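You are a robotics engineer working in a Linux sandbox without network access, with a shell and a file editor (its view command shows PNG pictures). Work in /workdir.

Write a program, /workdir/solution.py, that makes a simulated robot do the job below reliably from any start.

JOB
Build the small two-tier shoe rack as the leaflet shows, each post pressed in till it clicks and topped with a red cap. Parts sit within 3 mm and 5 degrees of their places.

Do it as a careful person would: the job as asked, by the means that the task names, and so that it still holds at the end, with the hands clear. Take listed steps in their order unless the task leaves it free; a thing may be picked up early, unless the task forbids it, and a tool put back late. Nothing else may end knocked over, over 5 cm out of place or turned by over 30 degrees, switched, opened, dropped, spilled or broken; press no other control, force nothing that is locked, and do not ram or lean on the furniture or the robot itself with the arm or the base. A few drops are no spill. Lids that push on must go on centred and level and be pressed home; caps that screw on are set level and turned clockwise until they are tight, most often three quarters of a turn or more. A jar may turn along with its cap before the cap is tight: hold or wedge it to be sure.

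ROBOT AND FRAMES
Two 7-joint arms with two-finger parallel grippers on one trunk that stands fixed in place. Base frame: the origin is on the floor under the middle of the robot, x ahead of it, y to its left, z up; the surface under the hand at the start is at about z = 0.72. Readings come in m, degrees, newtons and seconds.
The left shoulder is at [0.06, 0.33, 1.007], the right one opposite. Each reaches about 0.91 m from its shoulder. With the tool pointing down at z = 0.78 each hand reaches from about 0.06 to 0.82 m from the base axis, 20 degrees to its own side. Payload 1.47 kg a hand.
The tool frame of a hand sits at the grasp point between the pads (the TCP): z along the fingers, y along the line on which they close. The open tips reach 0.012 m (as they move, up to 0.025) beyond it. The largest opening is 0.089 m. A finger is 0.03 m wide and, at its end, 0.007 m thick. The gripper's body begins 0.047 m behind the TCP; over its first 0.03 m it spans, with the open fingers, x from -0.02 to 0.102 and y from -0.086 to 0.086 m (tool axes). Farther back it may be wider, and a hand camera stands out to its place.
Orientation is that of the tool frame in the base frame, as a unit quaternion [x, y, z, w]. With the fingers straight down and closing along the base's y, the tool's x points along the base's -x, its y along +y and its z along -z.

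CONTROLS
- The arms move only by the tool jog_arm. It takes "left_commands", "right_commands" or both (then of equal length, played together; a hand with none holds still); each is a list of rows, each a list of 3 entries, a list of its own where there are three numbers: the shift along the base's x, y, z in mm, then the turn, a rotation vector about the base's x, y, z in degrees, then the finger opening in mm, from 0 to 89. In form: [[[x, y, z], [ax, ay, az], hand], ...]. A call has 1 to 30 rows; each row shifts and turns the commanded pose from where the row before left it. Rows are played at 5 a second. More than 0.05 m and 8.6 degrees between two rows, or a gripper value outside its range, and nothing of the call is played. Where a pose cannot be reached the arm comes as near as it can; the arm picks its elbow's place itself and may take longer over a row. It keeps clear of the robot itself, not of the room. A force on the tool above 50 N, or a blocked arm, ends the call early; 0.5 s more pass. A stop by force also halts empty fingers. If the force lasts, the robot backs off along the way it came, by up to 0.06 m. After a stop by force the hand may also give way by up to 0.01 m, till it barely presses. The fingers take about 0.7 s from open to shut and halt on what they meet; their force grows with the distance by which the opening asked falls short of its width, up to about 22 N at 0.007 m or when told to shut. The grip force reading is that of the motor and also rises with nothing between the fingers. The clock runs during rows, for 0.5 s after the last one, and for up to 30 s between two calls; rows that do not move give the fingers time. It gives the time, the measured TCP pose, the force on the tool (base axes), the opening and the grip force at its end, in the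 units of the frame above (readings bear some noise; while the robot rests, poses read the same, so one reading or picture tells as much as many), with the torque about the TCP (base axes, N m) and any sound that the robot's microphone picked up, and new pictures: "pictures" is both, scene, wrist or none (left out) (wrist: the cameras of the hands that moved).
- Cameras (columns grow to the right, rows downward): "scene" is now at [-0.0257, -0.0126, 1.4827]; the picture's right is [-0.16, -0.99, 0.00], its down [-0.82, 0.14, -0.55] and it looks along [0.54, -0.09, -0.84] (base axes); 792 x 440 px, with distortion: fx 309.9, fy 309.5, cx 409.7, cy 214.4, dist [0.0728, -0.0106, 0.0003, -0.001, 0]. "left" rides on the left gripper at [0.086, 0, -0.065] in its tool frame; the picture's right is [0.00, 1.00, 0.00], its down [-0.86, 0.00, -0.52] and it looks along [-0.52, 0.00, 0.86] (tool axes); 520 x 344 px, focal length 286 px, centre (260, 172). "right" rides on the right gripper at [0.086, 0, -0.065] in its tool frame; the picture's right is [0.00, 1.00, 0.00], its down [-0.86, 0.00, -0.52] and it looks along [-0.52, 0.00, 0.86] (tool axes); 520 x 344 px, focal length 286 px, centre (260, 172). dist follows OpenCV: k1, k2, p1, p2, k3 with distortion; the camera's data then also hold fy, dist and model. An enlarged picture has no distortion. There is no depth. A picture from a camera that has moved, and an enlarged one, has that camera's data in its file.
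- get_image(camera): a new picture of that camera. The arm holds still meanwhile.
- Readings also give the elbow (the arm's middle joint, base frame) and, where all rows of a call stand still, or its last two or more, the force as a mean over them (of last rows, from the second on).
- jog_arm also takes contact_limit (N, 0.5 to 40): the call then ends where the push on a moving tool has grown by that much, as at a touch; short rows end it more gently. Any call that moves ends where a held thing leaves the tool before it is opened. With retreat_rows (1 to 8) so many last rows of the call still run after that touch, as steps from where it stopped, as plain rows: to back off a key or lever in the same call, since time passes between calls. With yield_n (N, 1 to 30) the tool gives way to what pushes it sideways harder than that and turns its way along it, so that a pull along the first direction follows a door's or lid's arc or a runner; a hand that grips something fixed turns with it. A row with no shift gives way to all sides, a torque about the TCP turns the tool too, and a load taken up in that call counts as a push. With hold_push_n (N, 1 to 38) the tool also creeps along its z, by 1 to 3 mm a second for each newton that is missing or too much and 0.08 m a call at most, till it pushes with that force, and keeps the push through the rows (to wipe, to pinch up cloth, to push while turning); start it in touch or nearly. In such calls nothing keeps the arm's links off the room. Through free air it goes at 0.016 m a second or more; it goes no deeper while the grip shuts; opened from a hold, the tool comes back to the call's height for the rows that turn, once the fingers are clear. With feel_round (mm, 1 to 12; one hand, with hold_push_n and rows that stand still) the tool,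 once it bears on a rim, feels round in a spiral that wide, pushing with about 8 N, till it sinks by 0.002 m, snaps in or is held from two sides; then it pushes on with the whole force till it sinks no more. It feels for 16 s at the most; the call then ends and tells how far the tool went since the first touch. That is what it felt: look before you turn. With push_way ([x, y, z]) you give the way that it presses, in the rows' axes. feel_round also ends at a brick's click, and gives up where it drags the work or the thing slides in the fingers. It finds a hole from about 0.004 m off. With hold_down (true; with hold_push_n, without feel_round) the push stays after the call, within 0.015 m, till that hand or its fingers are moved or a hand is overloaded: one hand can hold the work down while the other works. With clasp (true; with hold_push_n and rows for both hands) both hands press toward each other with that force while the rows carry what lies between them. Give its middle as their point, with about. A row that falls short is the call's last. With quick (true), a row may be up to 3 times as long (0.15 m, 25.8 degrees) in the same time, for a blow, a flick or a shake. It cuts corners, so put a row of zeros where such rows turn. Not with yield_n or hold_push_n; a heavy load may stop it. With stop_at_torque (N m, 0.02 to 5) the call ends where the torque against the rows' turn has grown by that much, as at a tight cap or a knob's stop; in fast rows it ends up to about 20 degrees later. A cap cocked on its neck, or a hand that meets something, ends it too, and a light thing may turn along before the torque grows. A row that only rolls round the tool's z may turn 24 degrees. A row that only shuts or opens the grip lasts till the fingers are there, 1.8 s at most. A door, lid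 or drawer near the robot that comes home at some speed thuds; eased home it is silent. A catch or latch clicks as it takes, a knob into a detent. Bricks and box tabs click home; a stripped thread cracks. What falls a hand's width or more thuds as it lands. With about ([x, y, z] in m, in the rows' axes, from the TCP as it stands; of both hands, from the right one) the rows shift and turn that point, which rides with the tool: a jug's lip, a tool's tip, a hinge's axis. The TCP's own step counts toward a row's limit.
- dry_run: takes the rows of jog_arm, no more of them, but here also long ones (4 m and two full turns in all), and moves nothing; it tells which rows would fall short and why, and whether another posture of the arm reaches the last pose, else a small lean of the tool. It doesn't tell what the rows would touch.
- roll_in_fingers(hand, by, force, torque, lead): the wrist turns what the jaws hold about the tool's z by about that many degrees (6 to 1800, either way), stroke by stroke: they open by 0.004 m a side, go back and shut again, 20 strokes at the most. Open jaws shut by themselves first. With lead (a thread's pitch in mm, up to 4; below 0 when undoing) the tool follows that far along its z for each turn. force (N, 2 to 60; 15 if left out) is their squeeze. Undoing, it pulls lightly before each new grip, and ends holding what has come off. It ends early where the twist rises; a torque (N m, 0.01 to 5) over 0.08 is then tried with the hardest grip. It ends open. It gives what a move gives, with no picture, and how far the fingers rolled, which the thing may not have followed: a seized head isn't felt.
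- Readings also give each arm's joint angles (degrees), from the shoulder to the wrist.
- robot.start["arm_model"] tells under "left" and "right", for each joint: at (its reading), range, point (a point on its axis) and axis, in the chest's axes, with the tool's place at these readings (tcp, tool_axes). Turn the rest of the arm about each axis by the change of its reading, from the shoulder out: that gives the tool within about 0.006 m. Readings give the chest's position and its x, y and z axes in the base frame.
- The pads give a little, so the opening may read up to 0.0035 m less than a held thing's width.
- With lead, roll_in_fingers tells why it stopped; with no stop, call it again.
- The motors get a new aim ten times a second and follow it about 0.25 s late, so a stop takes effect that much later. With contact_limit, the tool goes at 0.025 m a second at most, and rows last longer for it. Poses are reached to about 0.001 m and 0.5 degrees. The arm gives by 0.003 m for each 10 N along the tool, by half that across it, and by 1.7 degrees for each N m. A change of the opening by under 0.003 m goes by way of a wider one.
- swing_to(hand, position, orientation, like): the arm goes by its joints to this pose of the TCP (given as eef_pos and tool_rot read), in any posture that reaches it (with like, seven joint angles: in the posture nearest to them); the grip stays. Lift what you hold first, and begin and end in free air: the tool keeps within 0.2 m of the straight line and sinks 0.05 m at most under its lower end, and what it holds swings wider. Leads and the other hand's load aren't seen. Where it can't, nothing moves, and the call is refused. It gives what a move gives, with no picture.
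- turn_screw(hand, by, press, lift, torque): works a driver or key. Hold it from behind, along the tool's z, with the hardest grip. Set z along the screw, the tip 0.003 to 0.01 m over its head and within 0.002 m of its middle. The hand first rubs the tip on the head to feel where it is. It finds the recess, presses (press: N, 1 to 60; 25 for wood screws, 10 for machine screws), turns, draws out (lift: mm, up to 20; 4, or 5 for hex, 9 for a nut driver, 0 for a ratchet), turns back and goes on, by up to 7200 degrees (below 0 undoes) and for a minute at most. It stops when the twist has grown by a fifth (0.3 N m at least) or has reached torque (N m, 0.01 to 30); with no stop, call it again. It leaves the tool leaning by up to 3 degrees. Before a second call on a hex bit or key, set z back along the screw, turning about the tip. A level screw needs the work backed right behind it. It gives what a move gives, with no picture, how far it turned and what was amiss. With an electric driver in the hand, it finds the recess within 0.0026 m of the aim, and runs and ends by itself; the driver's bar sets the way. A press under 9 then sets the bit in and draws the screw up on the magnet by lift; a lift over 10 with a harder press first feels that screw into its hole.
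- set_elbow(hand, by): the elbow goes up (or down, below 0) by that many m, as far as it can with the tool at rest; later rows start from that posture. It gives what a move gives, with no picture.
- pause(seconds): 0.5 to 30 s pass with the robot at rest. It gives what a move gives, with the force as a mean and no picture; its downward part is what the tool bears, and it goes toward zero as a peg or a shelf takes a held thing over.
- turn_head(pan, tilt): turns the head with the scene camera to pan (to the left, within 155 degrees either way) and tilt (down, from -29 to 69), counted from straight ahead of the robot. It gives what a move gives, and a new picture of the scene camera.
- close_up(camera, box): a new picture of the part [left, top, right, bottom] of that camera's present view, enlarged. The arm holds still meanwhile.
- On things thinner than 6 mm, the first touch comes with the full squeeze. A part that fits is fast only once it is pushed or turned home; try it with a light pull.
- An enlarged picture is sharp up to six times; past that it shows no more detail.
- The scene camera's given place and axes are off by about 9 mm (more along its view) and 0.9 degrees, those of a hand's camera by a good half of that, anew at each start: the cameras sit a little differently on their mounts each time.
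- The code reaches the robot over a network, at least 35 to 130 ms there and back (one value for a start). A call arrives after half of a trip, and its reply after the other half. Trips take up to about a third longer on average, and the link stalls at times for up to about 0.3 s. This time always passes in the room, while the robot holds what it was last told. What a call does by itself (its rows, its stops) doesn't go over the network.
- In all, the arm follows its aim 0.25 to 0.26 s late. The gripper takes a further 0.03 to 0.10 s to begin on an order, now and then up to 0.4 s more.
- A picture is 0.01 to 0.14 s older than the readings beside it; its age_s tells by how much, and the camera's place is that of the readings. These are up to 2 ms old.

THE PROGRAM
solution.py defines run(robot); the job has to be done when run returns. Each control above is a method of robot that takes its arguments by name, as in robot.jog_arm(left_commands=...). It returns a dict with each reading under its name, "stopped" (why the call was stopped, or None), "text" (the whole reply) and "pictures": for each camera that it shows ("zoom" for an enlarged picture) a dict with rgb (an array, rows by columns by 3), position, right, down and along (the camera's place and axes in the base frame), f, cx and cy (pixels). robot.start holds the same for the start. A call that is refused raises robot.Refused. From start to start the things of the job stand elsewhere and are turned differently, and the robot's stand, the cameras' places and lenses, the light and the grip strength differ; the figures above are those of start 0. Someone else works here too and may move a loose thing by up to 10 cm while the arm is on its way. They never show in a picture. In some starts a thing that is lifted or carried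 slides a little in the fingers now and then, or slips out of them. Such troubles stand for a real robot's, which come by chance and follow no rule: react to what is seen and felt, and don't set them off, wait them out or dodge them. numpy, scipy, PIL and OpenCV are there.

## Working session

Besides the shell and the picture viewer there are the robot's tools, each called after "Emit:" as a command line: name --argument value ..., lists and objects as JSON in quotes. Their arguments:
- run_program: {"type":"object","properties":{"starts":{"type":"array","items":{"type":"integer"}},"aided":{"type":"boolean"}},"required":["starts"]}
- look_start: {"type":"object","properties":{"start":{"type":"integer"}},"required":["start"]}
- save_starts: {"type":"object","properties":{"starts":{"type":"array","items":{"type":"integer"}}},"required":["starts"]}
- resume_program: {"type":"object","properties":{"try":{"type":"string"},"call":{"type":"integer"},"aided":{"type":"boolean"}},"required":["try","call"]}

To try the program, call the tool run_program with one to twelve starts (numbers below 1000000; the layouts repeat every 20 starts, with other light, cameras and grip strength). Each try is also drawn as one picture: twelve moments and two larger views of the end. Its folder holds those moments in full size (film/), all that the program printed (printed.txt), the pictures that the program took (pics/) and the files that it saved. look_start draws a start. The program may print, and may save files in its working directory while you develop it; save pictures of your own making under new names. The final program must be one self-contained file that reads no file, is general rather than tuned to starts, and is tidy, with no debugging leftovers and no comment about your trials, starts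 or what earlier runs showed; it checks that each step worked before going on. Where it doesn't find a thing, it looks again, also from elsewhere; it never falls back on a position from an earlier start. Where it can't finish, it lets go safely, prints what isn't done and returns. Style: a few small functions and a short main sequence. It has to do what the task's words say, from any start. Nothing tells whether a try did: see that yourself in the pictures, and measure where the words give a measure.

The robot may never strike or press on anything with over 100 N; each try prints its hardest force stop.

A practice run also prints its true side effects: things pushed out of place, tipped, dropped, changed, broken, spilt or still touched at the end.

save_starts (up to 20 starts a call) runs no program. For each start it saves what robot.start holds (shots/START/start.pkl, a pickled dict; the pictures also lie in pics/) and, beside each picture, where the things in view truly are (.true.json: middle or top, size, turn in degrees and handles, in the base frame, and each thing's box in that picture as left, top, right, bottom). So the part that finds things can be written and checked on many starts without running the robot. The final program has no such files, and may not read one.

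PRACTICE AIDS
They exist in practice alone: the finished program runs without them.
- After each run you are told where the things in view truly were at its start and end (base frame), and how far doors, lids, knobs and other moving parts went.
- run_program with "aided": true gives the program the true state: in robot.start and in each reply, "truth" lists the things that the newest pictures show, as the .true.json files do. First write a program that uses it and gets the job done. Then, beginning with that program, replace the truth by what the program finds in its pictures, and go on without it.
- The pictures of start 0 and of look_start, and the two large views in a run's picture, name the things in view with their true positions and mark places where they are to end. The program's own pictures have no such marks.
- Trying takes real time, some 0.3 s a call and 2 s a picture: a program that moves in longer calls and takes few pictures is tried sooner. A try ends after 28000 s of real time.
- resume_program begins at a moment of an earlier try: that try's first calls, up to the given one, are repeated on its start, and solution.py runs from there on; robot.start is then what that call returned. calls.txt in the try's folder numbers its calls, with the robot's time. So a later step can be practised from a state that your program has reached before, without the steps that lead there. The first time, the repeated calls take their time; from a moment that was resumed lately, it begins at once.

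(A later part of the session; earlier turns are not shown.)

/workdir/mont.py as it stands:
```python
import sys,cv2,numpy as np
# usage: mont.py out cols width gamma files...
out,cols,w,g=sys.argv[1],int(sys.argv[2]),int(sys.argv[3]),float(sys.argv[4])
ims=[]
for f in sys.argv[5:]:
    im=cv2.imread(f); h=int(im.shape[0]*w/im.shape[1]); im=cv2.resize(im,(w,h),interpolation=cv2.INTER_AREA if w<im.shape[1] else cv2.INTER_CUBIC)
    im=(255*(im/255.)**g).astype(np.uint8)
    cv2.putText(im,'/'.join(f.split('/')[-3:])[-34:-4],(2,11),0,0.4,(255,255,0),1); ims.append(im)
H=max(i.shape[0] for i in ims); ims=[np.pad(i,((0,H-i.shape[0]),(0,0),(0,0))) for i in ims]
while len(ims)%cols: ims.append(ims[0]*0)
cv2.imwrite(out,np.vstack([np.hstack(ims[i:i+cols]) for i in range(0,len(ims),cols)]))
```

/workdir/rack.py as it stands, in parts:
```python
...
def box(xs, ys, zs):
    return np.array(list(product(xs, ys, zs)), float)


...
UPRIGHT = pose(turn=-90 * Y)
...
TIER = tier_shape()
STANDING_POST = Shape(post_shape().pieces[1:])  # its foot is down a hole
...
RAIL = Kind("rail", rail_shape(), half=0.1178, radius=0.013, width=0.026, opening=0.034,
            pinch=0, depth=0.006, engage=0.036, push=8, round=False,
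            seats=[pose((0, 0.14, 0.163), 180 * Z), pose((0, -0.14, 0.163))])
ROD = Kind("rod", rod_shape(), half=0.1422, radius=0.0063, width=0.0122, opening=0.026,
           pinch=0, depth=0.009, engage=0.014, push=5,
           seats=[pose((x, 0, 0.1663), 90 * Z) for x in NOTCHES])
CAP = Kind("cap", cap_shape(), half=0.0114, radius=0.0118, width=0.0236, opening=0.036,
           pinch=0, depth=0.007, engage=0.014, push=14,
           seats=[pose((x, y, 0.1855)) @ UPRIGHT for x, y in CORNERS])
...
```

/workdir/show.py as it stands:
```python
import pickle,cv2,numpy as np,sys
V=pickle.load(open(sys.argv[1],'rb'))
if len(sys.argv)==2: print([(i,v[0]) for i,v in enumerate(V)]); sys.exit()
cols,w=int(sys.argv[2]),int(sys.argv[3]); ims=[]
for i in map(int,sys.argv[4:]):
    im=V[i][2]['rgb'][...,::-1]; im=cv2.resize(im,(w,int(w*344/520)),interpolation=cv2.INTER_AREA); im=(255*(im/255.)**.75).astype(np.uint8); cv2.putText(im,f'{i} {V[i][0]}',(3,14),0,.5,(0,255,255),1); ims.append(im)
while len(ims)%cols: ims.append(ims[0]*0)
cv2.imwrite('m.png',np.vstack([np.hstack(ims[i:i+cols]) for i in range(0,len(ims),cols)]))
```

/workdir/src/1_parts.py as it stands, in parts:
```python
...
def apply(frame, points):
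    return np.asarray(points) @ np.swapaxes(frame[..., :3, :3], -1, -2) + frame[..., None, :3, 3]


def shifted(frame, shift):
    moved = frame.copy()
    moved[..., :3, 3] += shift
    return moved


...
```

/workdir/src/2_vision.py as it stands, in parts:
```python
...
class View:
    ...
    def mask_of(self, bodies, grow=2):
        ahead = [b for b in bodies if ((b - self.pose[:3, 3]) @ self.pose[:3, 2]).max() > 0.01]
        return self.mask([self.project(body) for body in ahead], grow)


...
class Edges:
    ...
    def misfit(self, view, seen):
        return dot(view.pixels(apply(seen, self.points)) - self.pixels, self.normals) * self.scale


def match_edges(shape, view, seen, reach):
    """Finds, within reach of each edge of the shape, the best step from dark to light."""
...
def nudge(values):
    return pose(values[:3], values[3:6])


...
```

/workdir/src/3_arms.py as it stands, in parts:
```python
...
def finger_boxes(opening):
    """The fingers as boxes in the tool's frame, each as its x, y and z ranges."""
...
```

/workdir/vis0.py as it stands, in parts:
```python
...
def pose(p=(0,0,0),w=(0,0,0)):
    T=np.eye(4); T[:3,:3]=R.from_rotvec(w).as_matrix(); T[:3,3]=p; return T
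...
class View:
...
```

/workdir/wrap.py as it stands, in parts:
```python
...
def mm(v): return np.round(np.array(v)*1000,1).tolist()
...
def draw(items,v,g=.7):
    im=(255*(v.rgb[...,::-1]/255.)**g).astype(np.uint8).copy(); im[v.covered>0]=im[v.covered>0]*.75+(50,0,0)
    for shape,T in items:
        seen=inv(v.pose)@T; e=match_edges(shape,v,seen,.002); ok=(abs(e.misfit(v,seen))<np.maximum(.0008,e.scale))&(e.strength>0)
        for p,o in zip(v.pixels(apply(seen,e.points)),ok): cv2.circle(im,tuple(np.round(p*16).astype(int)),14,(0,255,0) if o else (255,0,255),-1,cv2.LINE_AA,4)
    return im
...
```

View /workdir/runs/008_start0/film.png

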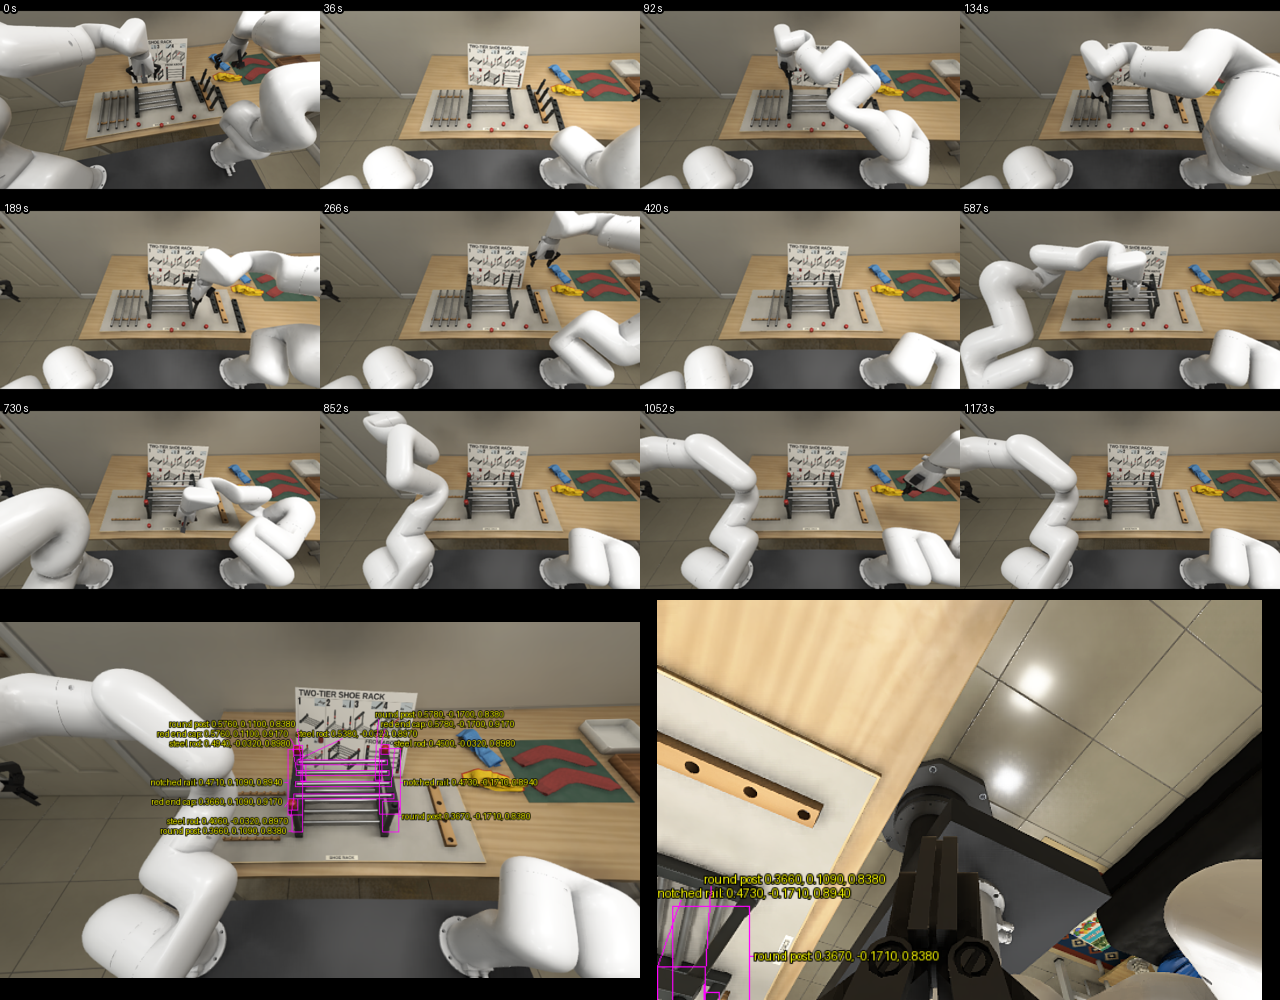

